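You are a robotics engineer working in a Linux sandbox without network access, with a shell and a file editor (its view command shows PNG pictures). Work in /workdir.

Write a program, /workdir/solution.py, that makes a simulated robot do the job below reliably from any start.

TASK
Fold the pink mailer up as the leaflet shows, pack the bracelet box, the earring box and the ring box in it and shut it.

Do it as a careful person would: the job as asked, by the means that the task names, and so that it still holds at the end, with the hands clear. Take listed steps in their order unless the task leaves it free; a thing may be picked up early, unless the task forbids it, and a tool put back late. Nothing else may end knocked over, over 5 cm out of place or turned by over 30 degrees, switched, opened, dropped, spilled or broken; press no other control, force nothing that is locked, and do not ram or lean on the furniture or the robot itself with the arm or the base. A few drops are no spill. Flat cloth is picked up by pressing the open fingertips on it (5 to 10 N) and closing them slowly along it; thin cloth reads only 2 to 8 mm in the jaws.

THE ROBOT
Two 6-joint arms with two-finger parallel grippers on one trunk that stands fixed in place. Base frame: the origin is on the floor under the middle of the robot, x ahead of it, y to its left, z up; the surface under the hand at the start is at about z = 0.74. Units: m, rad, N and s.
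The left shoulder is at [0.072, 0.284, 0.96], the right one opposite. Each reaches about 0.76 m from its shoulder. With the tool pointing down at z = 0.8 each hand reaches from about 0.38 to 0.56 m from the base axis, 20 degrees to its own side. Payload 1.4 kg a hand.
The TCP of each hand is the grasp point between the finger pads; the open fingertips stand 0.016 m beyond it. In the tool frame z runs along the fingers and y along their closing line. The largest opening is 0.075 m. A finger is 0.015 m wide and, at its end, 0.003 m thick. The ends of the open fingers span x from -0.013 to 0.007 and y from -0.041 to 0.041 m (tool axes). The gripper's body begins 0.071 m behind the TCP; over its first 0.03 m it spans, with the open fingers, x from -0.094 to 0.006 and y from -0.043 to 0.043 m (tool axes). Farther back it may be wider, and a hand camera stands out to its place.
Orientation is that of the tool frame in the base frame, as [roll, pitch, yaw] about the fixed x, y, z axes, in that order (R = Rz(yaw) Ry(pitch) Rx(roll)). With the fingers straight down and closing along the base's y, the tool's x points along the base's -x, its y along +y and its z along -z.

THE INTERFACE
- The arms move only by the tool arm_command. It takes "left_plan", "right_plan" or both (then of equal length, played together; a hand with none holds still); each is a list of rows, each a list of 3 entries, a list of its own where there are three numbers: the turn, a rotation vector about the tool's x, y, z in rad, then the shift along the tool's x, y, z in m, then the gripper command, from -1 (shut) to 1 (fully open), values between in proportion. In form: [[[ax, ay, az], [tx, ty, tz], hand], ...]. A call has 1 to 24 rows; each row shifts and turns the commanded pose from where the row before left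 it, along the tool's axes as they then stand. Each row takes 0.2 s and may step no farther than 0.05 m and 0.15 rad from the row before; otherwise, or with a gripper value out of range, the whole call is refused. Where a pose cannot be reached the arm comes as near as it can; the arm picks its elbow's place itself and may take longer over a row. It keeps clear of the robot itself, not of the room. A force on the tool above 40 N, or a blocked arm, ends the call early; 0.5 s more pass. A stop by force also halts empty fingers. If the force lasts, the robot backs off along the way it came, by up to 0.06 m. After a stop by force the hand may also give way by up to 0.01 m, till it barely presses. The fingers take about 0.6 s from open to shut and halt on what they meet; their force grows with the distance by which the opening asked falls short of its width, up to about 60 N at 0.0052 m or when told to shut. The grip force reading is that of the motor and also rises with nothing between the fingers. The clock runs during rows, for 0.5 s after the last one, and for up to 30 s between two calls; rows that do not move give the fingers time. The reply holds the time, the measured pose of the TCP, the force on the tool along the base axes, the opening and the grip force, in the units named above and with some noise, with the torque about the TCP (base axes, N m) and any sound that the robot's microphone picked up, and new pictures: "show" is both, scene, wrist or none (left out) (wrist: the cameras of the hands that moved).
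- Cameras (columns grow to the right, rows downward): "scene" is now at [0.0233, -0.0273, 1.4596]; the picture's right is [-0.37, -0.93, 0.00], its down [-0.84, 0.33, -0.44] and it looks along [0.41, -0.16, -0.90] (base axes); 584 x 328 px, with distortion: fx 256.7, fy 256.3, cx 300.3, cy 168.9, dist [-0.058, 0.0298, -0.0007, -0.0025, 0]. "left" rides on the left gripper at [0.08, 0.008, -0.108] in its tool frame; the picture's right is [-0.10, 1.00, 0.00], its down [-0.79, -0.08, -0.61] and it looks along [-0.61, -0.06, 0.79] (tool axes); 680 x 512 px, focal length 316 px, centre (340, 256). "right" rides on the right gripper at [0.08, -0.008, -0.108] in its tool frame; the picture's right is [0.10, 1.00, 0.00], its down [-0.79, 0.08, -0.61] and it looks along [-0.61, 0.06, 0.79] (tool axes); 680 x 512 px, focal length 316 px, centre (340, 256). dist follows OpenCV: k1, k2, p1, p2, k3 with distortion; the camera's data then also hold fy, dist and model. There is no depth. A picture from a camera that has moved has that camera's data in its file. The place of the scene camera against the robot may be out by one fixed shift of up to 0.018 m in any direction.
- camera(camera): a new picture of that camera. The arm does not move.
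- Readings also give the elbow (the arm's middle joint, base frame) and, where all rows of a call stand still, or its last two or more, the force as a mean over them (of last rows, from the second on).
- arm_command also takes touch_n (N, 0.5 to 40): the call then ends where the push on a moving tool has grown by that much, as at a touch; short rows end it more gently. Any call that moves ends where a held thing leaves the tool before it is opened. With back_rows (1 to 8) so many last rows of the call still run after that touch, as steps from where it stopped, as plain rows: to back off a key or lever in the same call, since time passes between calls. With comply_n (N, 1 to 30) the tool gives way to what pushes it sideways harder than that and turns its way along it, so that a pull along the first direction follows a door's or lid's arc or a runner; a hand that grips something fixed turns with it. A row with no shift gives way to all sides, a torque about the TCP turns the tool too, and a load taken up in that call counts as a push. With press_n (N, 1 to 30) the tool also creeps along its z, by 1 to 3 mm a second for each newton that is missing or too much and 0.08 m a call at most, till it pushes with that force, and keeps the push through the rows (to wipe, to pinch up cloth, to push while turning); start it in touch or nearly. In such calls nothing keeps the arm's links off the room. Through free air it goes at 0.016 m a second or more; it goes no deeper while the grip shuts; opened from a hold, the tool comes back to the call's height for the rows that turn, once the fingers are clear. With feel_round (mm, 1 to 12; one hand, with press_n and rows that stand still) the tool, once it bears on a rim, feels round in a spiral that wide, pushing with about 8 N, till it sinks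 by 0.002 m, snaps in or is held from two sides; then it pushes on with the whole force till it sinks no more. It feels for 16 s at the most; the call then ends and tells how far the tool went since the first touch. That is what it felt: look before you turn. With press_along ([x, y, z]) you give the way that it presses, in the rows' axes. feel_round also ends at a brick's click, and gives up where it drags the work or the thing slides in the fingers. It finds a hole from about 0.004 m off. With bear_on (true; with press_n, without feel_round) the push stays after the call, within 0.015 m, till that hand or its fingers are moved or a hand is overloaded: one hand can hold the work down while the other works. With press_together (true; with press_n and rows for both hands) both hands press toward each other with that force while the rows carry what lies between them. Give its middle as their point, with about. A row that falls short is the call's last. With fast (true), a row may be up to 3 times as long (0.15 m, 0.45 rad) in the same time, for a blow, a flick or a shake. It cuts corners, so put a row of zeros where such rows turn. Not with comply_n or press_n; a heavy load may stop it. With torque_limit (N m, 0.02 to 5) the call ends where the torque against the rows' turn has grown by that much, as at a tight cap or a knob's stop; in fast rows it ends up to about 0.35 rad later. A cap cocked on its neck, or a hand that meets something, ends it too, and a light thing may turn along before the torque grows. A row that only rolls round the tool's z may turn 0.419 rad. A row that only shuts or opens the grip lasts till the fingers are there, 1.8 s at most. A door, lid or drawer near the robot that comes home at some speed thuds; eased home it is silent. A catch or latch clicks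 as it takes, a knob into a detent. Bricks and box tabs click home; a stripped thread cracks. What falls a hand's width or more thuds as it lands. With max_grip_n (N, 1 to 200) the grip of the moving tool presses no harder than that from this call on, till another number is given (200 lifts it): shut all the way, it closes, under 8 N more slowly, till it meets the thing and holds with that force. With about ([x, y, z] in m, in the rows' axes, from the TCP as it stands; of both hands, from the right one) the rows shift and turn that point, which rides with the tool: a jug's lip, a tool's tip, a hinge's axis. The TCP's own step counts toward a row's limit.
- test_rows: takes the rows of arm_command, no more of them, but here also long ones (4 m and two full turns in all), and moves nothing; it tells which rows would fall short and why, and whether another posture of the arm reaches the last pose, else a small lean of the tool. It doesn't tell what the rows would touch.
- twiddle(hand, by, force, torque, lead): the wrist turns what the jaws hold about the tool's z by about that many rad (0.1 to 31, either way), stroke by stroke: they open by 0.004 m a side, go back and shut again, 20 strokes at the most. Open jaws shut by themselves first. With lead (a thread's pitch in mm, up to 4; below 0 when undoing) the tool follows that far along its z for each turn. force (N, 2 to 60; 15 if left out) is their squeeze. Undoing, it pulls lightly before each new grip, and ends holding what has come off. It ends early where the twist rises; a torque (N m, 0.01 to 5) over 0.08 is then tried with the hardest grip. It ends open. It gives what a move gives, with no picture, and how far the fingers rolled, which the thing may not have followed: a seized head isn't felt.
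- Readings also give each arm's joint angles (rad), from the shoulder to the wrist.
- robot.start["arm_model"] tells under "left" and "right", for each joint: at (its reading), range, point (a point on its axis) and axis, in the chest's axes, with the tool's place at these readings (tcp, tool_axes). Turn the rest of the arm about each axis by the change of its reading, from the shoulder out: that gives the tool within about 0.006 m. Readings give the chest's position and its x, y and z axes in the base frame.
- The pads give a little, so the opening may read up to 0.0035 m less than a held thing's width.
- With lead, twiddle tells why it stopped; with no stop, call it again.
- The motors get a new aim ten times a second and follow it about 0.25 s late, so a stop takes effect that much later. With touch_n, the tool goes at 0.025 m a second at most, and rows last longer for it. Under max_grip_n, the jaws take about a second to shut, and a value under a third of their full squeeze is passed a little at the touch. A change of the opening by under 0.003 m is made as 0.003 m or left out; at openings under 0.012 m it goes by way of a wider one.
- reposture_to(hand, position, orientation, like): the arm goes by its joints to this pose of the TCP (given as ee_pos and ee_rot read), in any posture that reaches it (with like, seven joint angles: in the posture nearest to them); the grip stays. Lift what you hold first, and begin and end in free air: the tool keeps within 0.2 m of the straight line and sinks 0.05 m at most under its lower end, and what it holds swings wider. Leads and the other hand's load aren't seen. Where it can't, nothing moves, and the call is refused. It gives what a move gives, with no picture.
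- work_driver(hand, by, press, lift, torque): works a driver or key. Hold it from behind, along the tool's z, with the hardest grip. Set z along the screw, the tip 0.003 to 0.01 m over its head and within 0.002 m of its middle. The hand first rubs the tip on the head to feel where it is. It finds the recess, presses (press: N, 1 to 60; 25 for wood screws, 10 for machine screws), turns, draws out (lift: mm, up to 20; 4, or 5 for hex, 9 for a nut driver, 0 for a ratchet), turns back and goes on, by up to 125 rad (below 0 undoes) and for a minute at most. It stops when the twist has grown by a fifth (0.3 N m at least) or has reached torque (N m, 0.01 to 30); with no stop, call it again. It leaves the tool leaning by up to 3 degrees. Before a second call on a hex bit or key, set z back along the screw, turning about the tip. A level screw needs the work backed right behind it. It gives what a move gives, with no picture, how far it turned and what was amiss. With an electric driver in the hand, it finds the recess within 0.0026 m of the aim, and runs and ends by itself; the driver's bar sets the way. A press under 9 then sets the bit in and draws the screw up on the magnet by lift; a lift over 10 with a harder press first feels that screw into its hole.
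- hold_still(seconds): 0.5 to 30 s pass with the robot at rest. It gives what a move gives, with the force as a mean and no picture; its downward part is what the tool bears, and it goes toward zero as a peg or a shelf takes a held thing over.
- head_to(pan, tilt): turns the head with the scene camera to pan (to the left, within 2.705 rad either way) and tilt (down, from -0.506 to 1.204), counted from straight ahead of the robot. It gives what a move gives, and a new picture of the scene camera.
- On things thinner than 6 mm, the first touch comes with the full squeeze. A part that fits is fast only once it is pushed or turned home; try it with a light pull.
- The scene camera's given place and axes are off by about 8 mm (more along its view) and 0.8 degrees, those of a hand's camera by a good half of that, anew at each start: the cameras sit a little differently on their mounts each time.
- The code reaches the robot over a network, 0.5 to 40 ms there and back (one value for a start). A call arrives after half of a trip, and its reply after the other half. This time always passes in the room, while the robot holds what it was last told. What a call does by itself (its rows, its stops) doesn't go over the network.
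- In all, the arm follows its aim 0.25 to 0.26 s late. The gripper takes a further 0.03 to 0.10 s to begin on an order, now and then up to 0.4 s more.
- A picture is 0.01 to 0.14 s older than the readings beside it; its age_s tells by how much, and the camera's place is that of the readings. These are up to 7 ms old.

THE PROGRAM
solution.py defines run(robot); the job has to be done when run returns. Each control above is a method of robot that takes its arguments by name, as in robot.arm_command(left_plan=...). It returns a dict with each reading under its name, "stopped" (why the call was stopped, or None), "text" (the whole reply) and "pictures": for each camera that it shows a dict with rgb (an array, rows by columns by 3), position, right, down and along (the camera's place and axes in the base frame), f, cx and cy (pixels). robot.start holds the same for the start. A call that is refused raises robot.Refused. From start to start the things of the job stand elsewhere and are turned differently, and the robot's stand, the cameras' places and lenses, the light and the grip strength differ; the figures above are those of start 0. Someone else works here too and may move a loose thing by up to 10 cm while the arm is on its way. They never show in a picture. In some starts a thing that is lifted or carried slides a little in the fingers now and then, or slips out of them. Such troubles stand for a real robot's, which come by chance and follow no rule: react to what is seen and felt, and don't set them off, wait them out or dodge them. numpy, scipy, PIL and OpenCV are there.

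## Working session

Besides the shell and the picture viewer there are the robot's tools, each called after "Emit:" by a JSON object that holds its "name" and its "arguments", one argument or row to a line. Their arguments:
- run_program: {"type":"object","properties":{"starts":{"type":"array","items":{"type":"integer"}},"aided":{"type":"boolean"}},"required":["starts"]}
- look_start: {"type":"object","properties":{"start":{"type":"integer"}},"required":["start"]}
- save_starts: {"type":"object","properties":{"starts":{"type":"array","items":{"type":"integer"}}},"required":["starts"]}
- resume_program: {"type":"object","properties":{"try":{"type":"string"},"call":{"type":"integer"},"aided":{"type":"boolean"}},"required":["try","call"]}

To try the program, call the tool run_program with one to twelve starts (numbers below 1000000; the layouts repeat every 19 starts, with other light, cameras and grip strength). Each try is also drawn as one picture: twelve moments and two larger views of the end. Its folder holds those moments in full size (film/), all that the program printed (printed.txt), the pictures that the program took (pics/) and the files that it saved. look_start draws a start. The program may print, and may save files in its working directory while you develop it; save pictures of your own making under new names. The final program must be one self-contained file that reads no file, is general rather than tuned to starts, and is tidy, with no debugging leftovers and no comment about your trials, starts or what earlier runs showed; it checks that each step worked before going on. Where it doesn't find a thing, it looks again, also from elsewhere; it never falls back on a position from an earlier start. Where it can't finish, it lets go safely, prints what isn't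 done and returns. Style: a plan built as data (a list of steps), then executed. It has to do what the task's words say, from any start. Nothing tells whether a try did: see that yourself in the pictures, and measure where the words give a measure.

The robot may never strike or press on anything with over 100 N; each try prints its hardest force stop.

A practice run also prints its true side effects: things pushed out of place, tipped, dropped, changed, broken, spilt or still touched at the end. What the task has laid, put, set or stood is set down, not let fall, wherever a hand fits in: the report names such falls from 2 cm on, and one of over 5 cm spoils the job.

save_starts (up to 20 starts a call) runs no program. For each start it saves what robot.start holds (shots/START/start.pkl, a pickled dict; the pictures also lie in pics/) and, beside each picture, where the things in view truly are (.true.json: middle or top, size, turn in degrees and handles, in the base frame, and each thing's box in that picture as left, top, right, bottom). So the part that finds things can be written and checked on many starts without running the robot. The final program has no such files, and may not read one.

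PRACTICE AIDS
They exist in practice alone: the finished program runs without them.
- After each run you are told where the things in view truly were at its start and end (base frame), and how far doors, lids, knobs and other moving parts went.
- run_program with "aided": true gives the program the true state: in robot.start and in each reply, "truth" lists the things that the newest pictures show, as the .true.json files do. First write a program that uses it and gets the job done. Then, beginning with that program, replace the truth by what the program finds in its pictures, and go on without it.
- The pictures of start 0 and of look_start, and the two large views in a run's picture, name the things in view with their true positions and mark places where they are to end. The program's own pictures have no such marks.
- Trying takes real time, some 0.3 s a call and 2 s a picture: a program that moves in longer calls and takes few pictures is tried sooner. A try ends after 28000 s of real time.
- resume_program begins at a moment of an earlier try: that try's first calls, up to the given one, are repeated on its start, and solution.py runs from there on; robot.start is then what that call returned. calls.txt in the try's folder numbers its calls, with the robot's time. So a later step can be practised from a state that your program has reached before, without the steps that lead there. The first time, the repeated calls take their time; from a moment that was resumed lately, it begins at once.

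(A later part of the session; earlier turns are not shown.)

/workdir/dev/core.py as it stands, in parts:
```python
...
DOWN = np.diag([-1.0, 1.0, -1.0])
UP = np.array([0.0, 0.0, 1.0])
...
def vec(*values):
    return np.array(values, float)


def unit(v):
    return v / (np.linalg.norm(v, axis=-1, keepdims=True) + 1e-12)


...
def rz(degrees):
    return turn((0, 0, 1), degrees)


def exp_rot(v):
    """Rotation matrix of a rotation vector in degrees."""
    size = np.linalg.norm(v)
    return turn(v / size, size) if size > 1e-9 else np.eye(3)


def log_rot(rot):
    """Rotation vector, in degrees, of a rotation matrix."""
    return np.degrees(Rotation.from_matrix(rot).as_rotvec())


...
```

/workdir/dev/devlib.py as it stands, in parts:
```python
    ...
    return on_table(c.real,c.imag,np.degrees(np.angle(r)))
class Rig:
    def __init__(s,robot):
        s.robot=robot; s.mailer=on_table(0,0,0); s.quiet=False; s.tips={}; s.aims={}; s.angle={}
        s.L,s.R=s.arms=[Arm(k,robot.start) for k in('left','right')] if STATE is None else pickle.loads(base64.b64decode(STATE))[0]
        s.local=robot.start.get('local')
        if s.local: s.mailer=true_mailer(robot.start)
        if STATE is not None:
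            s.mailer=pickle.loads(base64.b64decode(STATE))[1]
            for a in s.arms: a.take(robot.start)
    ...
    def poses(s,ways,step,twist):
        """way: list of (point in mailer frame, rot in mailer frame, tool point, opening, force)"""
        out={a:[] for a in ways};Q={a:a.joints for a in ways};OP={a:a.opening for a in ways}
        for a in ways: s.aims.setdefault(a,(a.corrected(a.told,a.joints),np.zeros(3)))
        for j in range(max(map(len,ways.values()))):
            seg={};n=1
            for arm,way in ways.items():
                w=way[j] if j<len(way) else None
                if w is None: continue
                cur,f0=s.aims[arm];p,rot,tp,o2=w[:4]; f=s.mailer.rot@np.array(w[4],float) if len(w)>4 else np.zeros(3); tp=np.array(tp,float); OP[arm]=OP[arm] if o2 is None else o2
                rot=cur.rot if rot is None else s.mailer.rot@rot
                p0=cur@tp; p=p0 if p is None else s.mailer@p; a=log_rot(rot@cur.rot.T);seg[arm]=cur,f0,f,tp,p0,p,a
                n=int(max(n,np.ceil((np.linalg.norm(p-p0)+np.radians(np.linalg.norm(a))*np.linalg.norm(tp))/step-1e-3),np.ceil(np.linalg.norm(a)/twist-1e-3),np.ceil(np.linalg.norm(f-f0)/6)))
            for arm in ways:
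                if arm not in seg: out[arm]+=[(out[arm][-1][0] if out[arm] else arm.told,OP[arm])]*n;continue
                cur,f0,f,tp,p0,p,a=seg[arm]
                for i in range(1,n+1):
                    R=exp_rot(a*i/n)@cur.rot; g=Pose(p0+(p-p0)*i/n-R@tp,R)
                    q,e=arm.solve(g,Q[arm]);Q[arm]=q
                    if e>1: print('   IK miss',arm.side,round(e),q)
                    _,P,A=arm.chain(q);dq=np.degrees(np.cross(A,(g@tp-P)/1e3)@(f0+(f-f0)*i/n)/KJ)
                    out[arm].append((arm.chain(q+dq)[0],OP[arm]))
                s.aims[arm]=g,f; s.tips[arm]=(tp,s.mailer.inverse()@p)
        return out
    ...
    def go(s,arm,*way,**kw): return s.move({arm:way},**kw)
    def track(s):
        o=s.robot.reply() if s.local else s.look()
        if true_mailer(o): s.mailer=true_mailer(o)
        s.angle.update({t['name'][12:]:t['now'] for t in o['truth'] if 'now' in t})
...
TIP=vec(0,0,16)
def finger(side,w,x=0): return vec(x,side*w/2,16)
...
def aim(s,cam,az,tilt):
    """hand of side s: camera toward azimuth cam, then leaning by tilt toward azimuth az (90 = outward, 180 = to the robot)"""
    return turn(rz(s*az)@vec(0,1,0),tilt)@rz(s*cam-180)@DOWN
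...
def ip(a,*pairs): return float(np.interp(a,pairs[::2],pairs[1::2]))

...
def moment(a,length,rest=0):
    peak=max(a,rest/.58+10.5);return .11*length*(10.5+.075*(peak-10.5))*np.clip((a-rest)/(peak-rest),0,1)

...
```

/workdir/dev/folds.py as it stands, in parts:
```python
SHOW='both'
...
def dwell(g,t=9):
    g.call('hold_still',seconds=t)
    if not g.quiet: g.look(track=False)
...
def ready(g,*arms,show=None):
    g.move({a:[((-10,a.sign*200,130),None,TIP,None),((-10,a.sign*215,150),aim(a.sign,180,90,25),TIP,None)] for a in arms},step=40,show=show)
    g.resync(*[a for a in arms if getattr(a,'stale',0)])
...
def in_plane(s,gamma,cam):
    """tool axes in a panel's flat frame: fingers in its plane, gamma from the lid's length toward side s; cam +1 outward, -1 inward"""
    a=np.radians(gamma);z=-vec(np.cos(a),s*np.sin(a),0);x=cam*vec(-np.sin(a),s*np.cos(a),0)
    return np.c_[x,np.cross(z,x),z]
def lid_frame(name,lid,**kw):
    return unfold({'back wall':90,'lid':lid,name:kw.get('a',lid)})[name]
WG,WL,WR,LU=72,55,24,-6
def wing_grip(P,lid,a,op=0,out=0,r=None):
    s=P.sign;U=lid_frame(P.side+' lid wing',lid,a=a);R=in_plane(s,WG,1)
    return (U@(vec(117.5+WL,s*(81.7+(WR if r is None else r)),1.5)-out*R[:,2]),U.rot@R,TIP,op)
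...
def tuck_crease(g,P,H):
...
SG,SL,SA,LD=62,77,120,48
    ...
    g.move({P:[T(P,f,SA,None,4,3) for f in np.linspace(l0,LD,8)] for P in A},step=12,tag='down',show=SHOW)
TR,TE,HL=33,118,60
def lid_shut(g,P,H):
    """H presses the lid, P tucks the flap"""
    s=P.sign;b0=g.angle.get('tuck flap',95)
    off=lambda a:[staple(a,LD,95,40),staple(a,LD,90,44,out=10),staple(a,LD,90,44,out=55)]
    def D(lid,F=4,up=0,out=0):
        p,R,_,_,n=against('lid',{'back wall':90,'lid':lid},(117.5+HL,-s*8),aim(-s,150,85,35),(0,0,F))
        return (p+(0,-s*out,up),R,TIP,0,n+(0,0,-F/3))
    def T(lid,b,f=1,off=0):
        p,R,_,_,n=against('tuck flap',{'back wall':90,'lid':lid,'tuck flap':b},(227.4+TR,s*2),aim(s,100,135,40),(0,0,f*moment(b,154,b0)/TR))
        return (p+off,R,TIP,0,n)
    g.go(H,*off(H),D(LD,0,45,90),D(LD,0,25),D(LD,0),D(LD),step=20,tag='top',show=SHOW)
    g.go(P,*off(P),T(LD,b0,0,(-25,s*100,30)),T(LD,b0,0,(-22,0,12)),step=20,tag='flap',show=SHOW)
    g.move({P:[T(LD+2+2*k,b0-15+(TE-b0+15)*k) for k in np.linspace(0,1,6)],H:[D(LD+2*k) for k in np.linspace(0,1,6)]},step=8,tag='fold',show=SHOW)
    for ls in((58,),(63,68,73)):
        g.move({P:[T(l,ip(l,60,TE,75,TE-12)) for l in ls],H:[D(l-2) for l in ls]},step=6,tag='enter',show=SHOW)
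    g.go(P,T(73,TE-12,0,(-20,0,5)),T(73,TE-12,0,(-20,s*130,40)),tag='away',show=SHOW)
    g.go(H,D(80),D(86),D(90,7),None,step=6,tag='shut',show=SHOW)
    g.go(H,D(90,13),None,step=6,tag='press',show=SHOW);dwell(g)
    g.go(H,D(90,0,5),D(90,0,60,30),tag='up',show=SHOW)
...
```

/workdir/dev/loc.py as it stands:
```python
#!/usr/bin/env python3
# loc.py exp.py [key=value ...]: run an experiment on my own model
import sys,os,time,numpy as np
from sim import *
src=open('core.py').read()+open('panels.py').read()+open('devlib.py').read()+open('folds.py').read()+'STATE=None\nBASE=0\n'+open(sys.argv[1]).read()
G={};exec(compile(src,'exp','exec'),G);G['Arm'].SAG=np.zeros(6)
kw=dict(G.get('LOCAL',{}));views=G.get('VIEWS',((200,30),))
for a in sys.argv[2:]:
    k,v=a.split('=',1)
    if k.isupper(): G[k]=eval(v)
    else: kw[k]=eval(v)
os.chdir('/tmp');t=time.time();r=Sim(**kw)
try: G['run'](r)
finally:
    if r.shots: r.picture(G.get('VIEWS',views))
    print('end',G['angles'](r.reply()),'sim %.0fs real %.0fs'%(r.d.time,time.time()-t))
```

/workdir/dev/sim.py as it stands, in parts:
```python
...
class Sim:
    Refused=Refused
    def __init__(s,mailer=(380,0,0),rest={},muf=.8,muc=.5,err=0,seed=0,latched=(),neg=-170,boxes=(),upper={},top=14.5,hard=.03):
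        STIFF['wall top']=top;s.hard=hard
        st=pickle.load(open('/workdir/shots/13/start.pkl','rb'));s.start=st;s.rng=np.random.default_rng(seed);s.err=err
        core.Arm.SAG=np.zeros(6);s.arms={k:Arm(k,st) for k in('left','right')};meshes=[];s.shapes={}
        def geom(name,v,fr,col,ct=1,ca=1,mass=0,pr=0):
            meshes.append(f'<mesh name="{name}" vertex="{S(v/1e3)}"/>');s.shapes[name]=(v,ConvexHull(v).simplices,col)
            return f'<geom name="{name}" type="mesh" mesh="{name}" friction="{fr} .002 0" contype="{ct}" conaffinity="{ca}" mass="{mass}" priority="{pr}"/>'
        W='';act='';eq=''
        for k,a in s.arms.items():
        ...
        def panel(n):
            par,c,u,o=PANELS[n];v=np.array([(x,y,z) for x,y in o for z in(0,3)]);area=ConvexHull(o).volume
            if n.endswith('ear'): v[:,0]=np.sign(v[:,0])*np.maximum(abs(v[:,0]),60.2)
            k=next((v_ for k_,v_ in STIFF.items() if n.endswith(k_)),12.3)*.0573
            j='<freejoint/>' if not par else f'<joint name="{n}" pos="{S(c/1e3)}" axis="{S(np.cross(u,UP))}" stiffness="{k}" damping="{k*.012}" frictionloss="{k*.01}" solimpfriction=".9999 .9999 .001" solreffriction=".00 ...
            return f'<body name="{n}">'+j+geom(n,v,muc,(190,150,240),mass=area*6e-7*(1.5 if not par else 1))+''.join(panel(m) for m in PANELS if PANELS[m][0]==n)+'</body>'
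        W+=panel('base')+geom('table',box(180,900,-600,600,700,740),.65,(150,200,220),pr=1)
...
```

View /tmp/a.png

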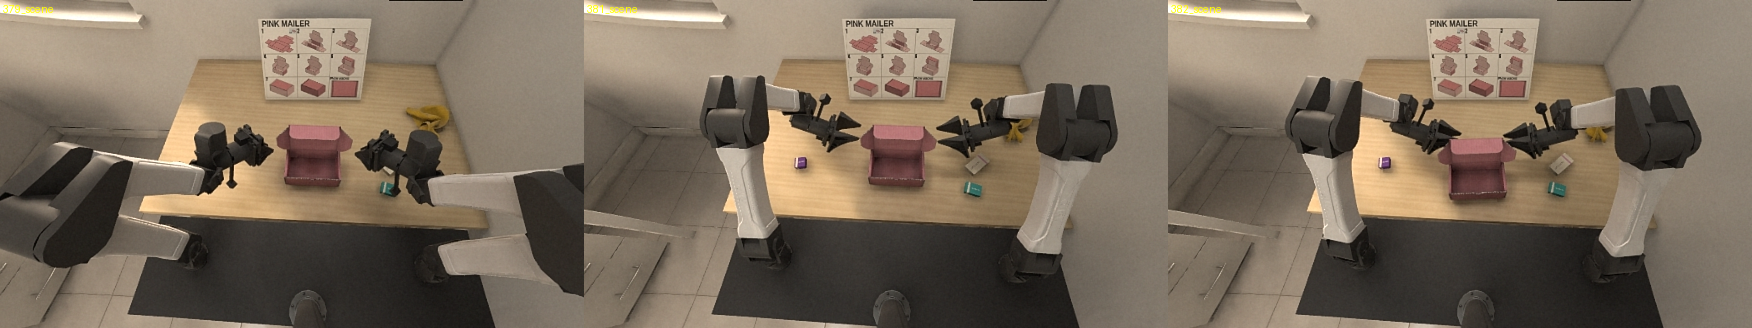

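```bash
cd /workdir/dev; cp folds.py folds_old3.py; python3 - <<'E'
s=open('folds.py').read()
i=s.index('WB=88');j=s.index('TR,TE,HL')
s=s[:i]+'''SG,SL,LD,WI,WW=62,70,48,28,19
def staple(P,lid,w=WW,out=0,down=0):
    s=P.sign;U=lid_frame('lid',lid);R=in_plane(s,SG,-1);side=-int(np.sign(R[2,1]))
    return (U@(117.5+SL,s*(81.7-WI+out),-max(0,w-WW)/2),U.rot@R,finger(side,w),w,(0,0,-down))
def wing_fold(g,P,lid,top=125):
    s=P.sign;a0=g.angle.get(P.side+' lid wing',0);ear=P.side+' lid wing'
    def T(a,w=0,f=1,off=0):
        U=lid_frame('lid',lid);R=in_plane(s,SG,-1);side=int(np.sign(R[2,1]));W=lid_frame(ear,lid,a=a);r=ip(a,0,38,top,35)
        p=W@(117.5+ip(a,60,60,top,SL),s*(81.7+r),-1-3*np.sin(np.radians(np.clip(a,0,180)))-4*(a<30))
        return (p+off,U.rot@R,finger(side,w),w,W.rot[:,2]*f*moment(a,100,a0)/r)
    g.go(P,T(0,0,0,(30,s*70,10)),T(0,0,0,(30,s*5,0)),tag='at',show=SHOW)
    g.go(P,*[T(a,ip(a,20,0,80,58)) for a in np.linspace(-10,top,12)],step=10,tag='fold',show=SHOW)
    g.go(P,staple(P,lid,38,3),staple(P,lid),None,step=4,tag='staple',max_grip_n=200,show=SHOW);dwell(g)
def unstaple(P,lid): return [staple(P,lid,36),staple(P,lid,44,35),staple(P,lid,44,80)]
def wall_grip(g,P):
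    s=P.sign;Q=aim(s,180,170,42);at=vec(-30,s*90,40);up=-Q[:,2]
    g.go(P,(at+(0,s*90,0)+70*up,Q,TIP,30),(at+60*up,Q,TIP,30),(at,Q,TIP,30),(at,Q,TIP,0,(0,0,-3)),None,max_grip_n=25,tag='wall',show=SHOW)
    return lambda:g.go(P,(at,Q,TIP,30),(at+60*up,Q,TIP,30),(at+(0,s*90,0)+70*up,Q,TIP,30),max_grip_n=200,tag='off')
def lid_lower(g,P,l0):
    g.go(P,*[staple(P,f,down=4) for f in np.linspace(l0,LD,8)],step=12,tag='down',show=SHOW)
'''+s[j:]
s=s.replace("    off=lambda a:[staple(a,LD,95,40),staple(a,LD,90,44,out=10),staple(a,LD,90,44,out=55)]\n","").replace("g.go(H,*off(H),D(LD,0,45,90)","g.go(H,D(LD,0,55,110)").replace("g.go(P,*off(P),","g.go(P,*unstaple(P,LD),")
open('folds.py','w').write(s)
s=open('sim.py').read()
s=s.replace("hard=.03):","hard=.03,gsm=6e-7):").replace("area*6e-7","area*gsm");open('sim.py','w').write(s)
E
cat > e36.py <<'E'
LOCAL=dict(mailer=(380,0,0),muf=.7,gsm=4e-7,latched=('right','left'),rest={'right lid wing':14,'back wall':88,'lid':-15,'front wall':88,**{s+k:v for s in('left','right') for k,v in {' inner wall':95,' outer wall':89,' wall top':84,' front ear':90,' back ear':90}.items()}});VIEWS=((180,5),(270,5))
def run(robot):
    global SHOW
    g=Rig(robot);L,R=g.arms;g.angle={'lid':-16};SHOW='scene'
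    if g.local: g.track();ready(g,L,R);g.quiet=True;tuck_crease(g,R,L);g.quiet=False
    g.angle['right lid wing']=14
    wing_fold(g,R,LU);g.go(R,*unstaple(R,LU),tag='un');off=wall_grip(g,R)
    g.go(L,wing_grip(L,LU,0,30,r=-14),wing_grip(L,LU,0,30,100,r=-14),tag='let');wing_fold(g,L,LU);off();lid_lower(g,L,LU)
    g.angle['tuck flap']=99;lid_shut(g,L,R);ready(g,L,R,show='both');g.track();dwell(g)
E
./loc.py e36.py 2>&1| ./f3 | sed -E 's/bw~[lr]wt:. ?//g; s/[lr]iw~[lr]lw:. ?//g; s/ tuck=9[56]//'
```

```text
1 l(-8,216,150) e(2,1,0) F(2,0,1) w75 r(-8,-216,150) e(2,-1,0) F(2,0,1) w75 Rw=14 lid=-15 M380,0,740 -0 t0 
 IK miss right 9 [ 11.8 10. 110.5 41.6 57.3 -118. ]
 IK miss right 31 [ 10.5 9. 113.9 38.1 55.8 -118. ]
 IK miss right 53 [ 9.1 8.3 117. 34.8 54.1 -118. ]
 IK miss right 76 [ 7.7 7.9 119.8 31.8 52.1 -118. ]
 IK miss right 99 [ 6.3 7.9 122.2 29.1 50. -118. ]
 IK miss right 123 [ 4.8 8.3 124.3 26.7 47.8 -118. ]
 IK miss right 148 [ 3.3 8.9 126. 24.8 45.5 -118. ]
 IK miss right 173 [ 1.9 9.9 127.3 23.4 43.1 -118. ]
 IK miss right 200 [ 0.5 11. 128.3 22.7 40.7 -118. ]
 IK miss right 227 [ -0.8 12.3 128.8 22.7 38.5 -118. ]
 IK miss right 256 [ -2. 13.7 128.9 23.5 36.3 -118. ]
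 IK miss right 286 [ -3.2 15.1 128.7 25.3 34.3 -118. ]
 IK miss right 317 [ -4.2 16.5 128.2 28. 32.6 -118. ]
 IK miss right 350 [ -5.1 17.7 127.3 31.6 31.1 -118. ]
 IK miss right 383 [ -5.9 18.8 126. 36.1 30. -118. ]
 IK miss right 417 [ -6.6 19.8 124.6 41.3 29.2 -118. ]
 IK miss right 451 [ -7.3 20.7 122.9 46.7 28.8 -118. ]
 IK miss right 485 [ -8. 21.6 121.3 52. 28.4 -118. ]
 IK miss right 517 [ -8.8 22.8 119.9 56.6 27.7 -118. ]
 IK miss right 506 [ -5.5 24.4 120.3 51.8 27.3 -118. ]
 IK miss right 487 [ -2.1 25. 121.9 44. 27.7 -118. ]
 IK miss right 464 [ 1. 26.1 123.8 34.2 27.7 -118. ]
9 at r(-4,-151,83) e(-103,-26,-39) F(0,0,2) Rw=14 M372,1,740 0 t0 Lm0~lid:29 Lm1~llw:8 Lm1~lid:15 Lm2~llw:8 Lp0~lid:12 Lp1~llw:10 Lp1~lid:14 Lp2~llw:13 Rm0~lid:8 Rm1~lid:7 Rp0~tf:14 Rp1~tf:4
 IK miss right 461 [ 1.4 25.1 126.2 31.9 27.7 -118. ]
 IK miss right 458 [ 1.7 24. 128.4 30. 27.7 -118. ]
 IK miss right 456 [ 2.1 23. 130.5 28.1 27.7 -118. ]
 IK miss right 457 [ 1.8 21.5 132.4 28.2 27.7 -118. ]
 IK miss right 457 [ 1.9 20.2 134.3 27.6 27.7 -118. ]
 IK miss right 456 [ 2.1 19.6 135.3 26.7 27.7 -118. ]
 IK miss right 450 [ 3. 19.4 136.6 24. 27.6 -118. ]
 IK miss right 445 [ 3.7 19.9 136.7 22. 27.6 -118. ]
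 IK miss right 439 [ 4.7 20.6 136.4 19.7 27.7 -118. ]
 IK miss right 432 [ 5.7 21.4 135.8 17.7 27.8 -118. ]
 IK miss right 425 [ 6.8 21.9 135.6 15.3 27.9 -118. ]
 IK miss right 417 [ 8. 22.3 135.5 12.7 28. -118. ]
 IK miss right 410 [ 9.1 23.1 134.9 10.5 28.2 -118. ]
 IK miss right 403 [ 10.1 24. 133.9 8.9 28.5 -118. ]
10 fold r(17,-86,97) e(-15,-20,-39) F(-3,0,3) w58 Rw=14 M372,1,740 0 t0 out of reach Lm0~lid:4 Lm1~llw:3 Lm1~lid:5 Lm2~llw:3 Lp0~lid:5 Lp1~llw:3 Lp1~lid:4 Lp2~llw:3
 IK miss right 400 [ 10.6 24.1 134.2 7.6 28.5 -118. ]
 IK miss right 397 [ 11.1 24.1 134.5 6.3 28.7 -118. ]
 IK miss right 394 [ 11.6 24.2 134.9 5. 28.8 -118. ]
 IK miss right 391 [ 12.1 24.5 134.8 4. 29. -118. ]
11 staple r(-14,-93,66) e(-79,-40,-66) F(-1,-1,3) w19 Rw=14 M372,1,740 0 t0 Lm0~lid:4 Lm1~llw:3 Lm1~lid:5 Lm2~llw:3 Lp0~lid:5 Lp1~llw:3 Lp1~lid:4 Lp2~llw:3
13 look Rw=14 M372,1,740 0 t0
 IK miss right 391 [ 12.1 24.5 134.7 4. 29. -118. ]
 IK miss right 408 [ 9.4 22.5 135.3 10.1 28.3 -118. ]
 IK miss right 425 [ 6.8 20.6 135.5 16.7 27.9 -118. ]
 IK miss right 448 [ 3.3 18.3 135.2 26. 27.6 -118. ]
 IK miss right 471 [ -0.3 16.4 134. 35.7 27.8 -118. ]
14 un r(-74,-162,87) e(-151,-29,-43) F(1,0,-3) w44 Rw=14 M372,1,740 0 t0 Lm0~lid:4 Lm1~llw:3 Lm1~lid:5 Lm2~llw:3 Lp0~lid:5 Lp1~llw:3 Lp1~lid:4 Lp2~llw:3
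 IK miss right 496 [ -0.3 15.3 134. 39.9 30.6 -118. ]
 IK miss right 518 [ 0. 13.6 134.2 43.4 34.2 -118. ]
 IK miss right 537 [ 0.8 11.8 134.1 46.8 38.4 -118. ]
 IK miss right 393 [ 1.4 24. 117.9 42.2 36.2 -38. ]
end Rw=14 M372,1,740 0 t0 sim 48s real 12s
Traceback (most recent call last):
 File "/workdir/dev/./loc.py", line 13, in <module>
 try: G['run'](r)
 ~~~~~~~~^^^
 File "exp", line 748, in run
 File "exp", line 713, in wall_grip
 File "exp", line 430, in go
 File "exp", line 412, in move
 File "exp", line 361, in call
 File "/workdir/dev/sim.py", line 99, in arm_command
 o=s.rows(show,max_grip_n,**kw)
 File "/workdir/dev/sim.py", line 111, in rows
 t,sh,g=kw[k+'_plan'][r];assert np.linalg.norm(t)<=.15 and np.linalg.norm(sh)<=.05
 ^^^^^^^^^^^^^^^^^^^^^^^^^^^^^^^^^^^^^^^^^^^^^^^^^^
AssertionError
```

```bash
cd /workdir/dev; python3 - <<'E'
s=open('devlib.py').read()
s=s.replace("a=log_rot(rot@cur.rot.T);seg[arm]=cur,f0,f,tp,p0,p,a","a=attitude(rot)-attitude(cur.rot);seg[arm]=cur,f0,f,tp,p0,p,a")
s=s.replace("R=exp_rot(a*i/n)@cur.rot; g=","R=from_attitude(attitude(cur.rot)+a*i/n); g=")
s=s.replace("if e>1: print('   IK miss',arm.side,round(e),q)","if e>1: print('   IK miss',arm.side,round(e),q,j);assert e<25")
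s=s.replace("class Rig:",'''def attitude(rot):
    axis=np.cross(-UP,rot[:,2]);lean=unit(axis)*np.degrees(np.arctan2(np.linalg.norm(axis),-rot[2,2]));x=exp_rot(-lean)@rot[:,0]
    return vec(*lean[:2],np.degrees(np.arctan2(-x[1],-x[0])))
def from_attitude(a): return exp_rot(vec(*a[:2],0))@rz(a[2])@DOWN
class Rig:''')
s=s.replace("np.ceil(np.linalg.norm(a)/twist-1e-3)","np.ceil((np.linalg.norm(a))/twist-1e-3)")
open('devlib.py','w').write(s)
E
./loc.py e36.py 2>&1| ./f3 | sed -E 's/bw~[lr]wt:. ?//g; s/[lr]iw~[lr]lw:. ?//g; s/ tuck=9[56]//'
```

```text
1 l(-8,216,150) e(2,1,0) F(2,0,1) w75 r(-8,-216,150) e(2,-1,0) F(2,0,1) w75 Rw=14 lid=-15 M380,0,740 -0 t0 
9 at r(99,-124,120) e(-1,1,-1) F(5,-1,-2) Rw=14 M372,1,740 0 t0 Lm0~lid:29 Lm1~llw:10 Lm1~lid:15 Lm2~llw:8 Lp0~lid:12 Lp1~llw:10 Lp1~lid:15 Lp2~llw:11 Rm0~lid:8 Rm1~lid:6 Rp0~tf:14 Rp1~tf:5
10 fold r(36,-69,129) e(4,-3,-6) F(-1,-5,-3) w58 Rw=108 M379,5,742 1 t1 Lm0~lid:29 Lm1~llw:5 Lm1~lid:11 Lm2~llw:7 Lp0~lid:9 Lp1~llw:9 Lp1~lid:12 Lp2~llw:12 Rm0~rlw:5
11 staple r(71,-65,124) e(5,-12,-8) F(5,-8,-3) w19 Rw=126 M379,7,742 1 t1 Lm0~lid:15 Lm1~llw:6 Lm1~lid:8 Lm2~llw:6 Lp0~lid:10 Lp1~llw:7 Lp1~lid:8 Lp2~llw:5 Rm0~rlw:9 Rp0~lid:10
13 look Rw=126 M379,7,742 1 t1
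14 un r(78,-135,131) e(0,-1,1) F(-4,1,2) w44 Rw=76 M376,1,742 0 t1 Lm0~lid:9 Lm1~llw:4 Lm1~lid:6 Lm2~llw:6 Lp0~lid:8 Lp1~llw:5 Lp1~lid:8 Lp2~llw:5 Rm0~rlw:9 Rp0~lid:5
16 wall r(-32,-92,38) e(-2,-2,-2) F(-1,2,3) w12 Lw=-2 Rw=75 M373,-2,740 2 t0 Lm0~lid:20 Lm1~llw:13 Lm1~lid:18 Lm2~llw:12 Lp0~lid:43 Lp1~llw:5 Lp1~lid:15 Lp2~llw:6 Rcam~KEEP:6 Rm0~row:24 Rp1~riw:27 
17 let l(66,164,149) e(0,1,1) F(-5,-3,1) w30 Rw=75 lid=-2 M372,0,749 3 t5 Rm0~row:19 Rm1~row:10 Rp0~riw:11 Rp1~riw:13 
19 at l(99,124,120) e(-1,-1,-1) F(5,1,-2) Rw=75 M371,2,750 3 t6 Rm0~row:13 Rm1~row:14 Rp0~riw:12 Rp1~riw:13 
20 fold l(41,65,138) e(8,0,3) F(1,3,0) w58 Lw=12 Rw=75 lid=6 tuck=94 M371,2,751 3 t6 Lp0~llw:6 Lp1~llw:2 Lp2~llw:3 Rbody~tf:2 Rm0~row:12 Rm1~row:17 Rp0~riw:12 Rp1~fw:1 Rp1~riw:13 
21 staple l(68,56,132) e(3,2,0) F(5,2,-2) w19 Lw=9 Rw=75 lid=4 tuck=94 M370,2,750 3 t6 Lp2~llw:2 Rm0~row:11 Rm1~row:13 Rp0~riw:11 Rp1~fw:1 Rp1~riw:12 
23 look Lw=8 Rw=75 lid=4 tuck=94 M369,2,750 3 t6
24 off r(-76,-188,92) e(0,1,0) F(3,4,-3) w30 Lw=4 Rw=75 tuck=94 M365,0,740 6 t0 Lbody~llw:1 Lp2~llw:1 Rcam~KEEP:6 Rm0~row:8 Rm1~row:10 Rp0~riw:11 Rp1~fw:1 Rp1~riw:12 
25 down l(33,63,130) e(27,9,20) F(7,6,17) w18 Lw=21 Rw=86 lid=30 tuck=94 M359,-6,740 4 t0 Lbody~llw:9 Lp1~llw:12 Lp2~llw:18 bw~liw:2 bw~riw:1 llw~lwt:100 8 rlw~rwt:15
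26 top r(6,-13,101) e(-10,-5,-6) F(0,-1,2) Lw=17 Rw=87 lid=33 tuck=94 M349,-11,740 8 t0 Lp2~llw:17 Rp0~lid:1 bw~liw:2 bw~riw:1 llw~lwt:104 
28 flap l(-67,4,124) e(2,2,1) F(-2,5,3) Lw=10 Rw=77 lid=17 M315,-93,740 33 t0 Lm0~llw:2 Lm1~llw:4 Lm1~lid:1 Lp2~llw:10 Rcam~tf:1 Rm0~lid:3 Rp0~lid:2 bw~liw:2 bw~riw:1 llw~lwt:102 rlw~rwt:6
29 fold l(-32,0,106) e(8,-2,7) F(-4,4,4) r(2,-14,97) e(-13,-6,-8) F(3,0,1) Lw=10 Rw=76 lid=17 M334,-112,740 32 t0 Lm1~llw:4 Lm1~lid:7 Lm2~llw:6 Lm2~lid:13 Rcam~tf:2 rlw~rwt:3
30 enter l(-29,-5,104) e(14,-7,16) F(-3,5,10) r(-2,-16,91) e(-12,-8,-10) F(5,1,0) Lw=10 Rw=77 lid=19 tuck=97 M337,-115,740 31 t0 Lm2~llw:5 Lm2~lid:5 Lp2~Rbody!:1 Rcam~tf:1 rlw~rwt:7
31 enter l(-40,-4,74) e(13,-6,12) F(1,2,6) r(-8,-17,77) e(-9,-9,-10) F(3,0,0) Lw=7 Rw=86 lid=34 tuck=98 M341,-120,740 32 t0 Lbody~Rbody!:3 Lm2~llw:13 Lm2~lid:12 Lp2~Rbody!:0 Rcam~tf:2 llw~lwt:7 6 rlw~rwt:9
32 away l(-73,131,102) e(0,-1,0) F(3,-4,-2) Lw=9 Rw=77 lid=17 M339,-100,740 48 t0 Lm0~llw:3 Lm2~llw:3 Rbody~lid:0 Rcam~tf:2 llw~lwt:8 rlw~rwt:0
33 shut r(-1,-14,60) e(2,-6,-7) F(1,1,7) Lw=9 Rw=78 lid=19 tuck=110 M339,-101,740 48 t0 Rbody~lid:7 Rcam~tf:2 1 rlw~rwt:6
34 press r(-3,-21,50) e(1,-13,-17) F(1,2,9) Lw=9 Rw=83 lid=22 tuck=113 M339,-102,740 48 t0 Rbody~lid:9 Rcam~tf:2 llw~lwt:1 5 rlw~rwt:8
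36 look Lw=9 Rw=84 lid=23 tuck=115 M338,-106,740 48 t0
37 up r(-3,-38,126) e(0,0,-1) F(0,1,-1) Lw=9 Rw=76 lid=15 M335,-105,740 48 t0 Rbody~lid:7 Rcam~tf:2 llw~lwt:3 
38 l(-10,214,150) e(0,-1,0) F(-4,-1,0) r(-10,-214,150) e(0,1,0) F(4,0,0) Lw=9 Rw=77 lid=16 M429,-143,776 -15 t39 Rm0~lid:11 9 rlw~rwt:10
40 look Lw=9 Rw=77 lid=16 M428,-143,776 -15 t39
end Lw=9 Rw=77 lid=16 M428,-143,776 -15 t39 sim 122s real 36s
```

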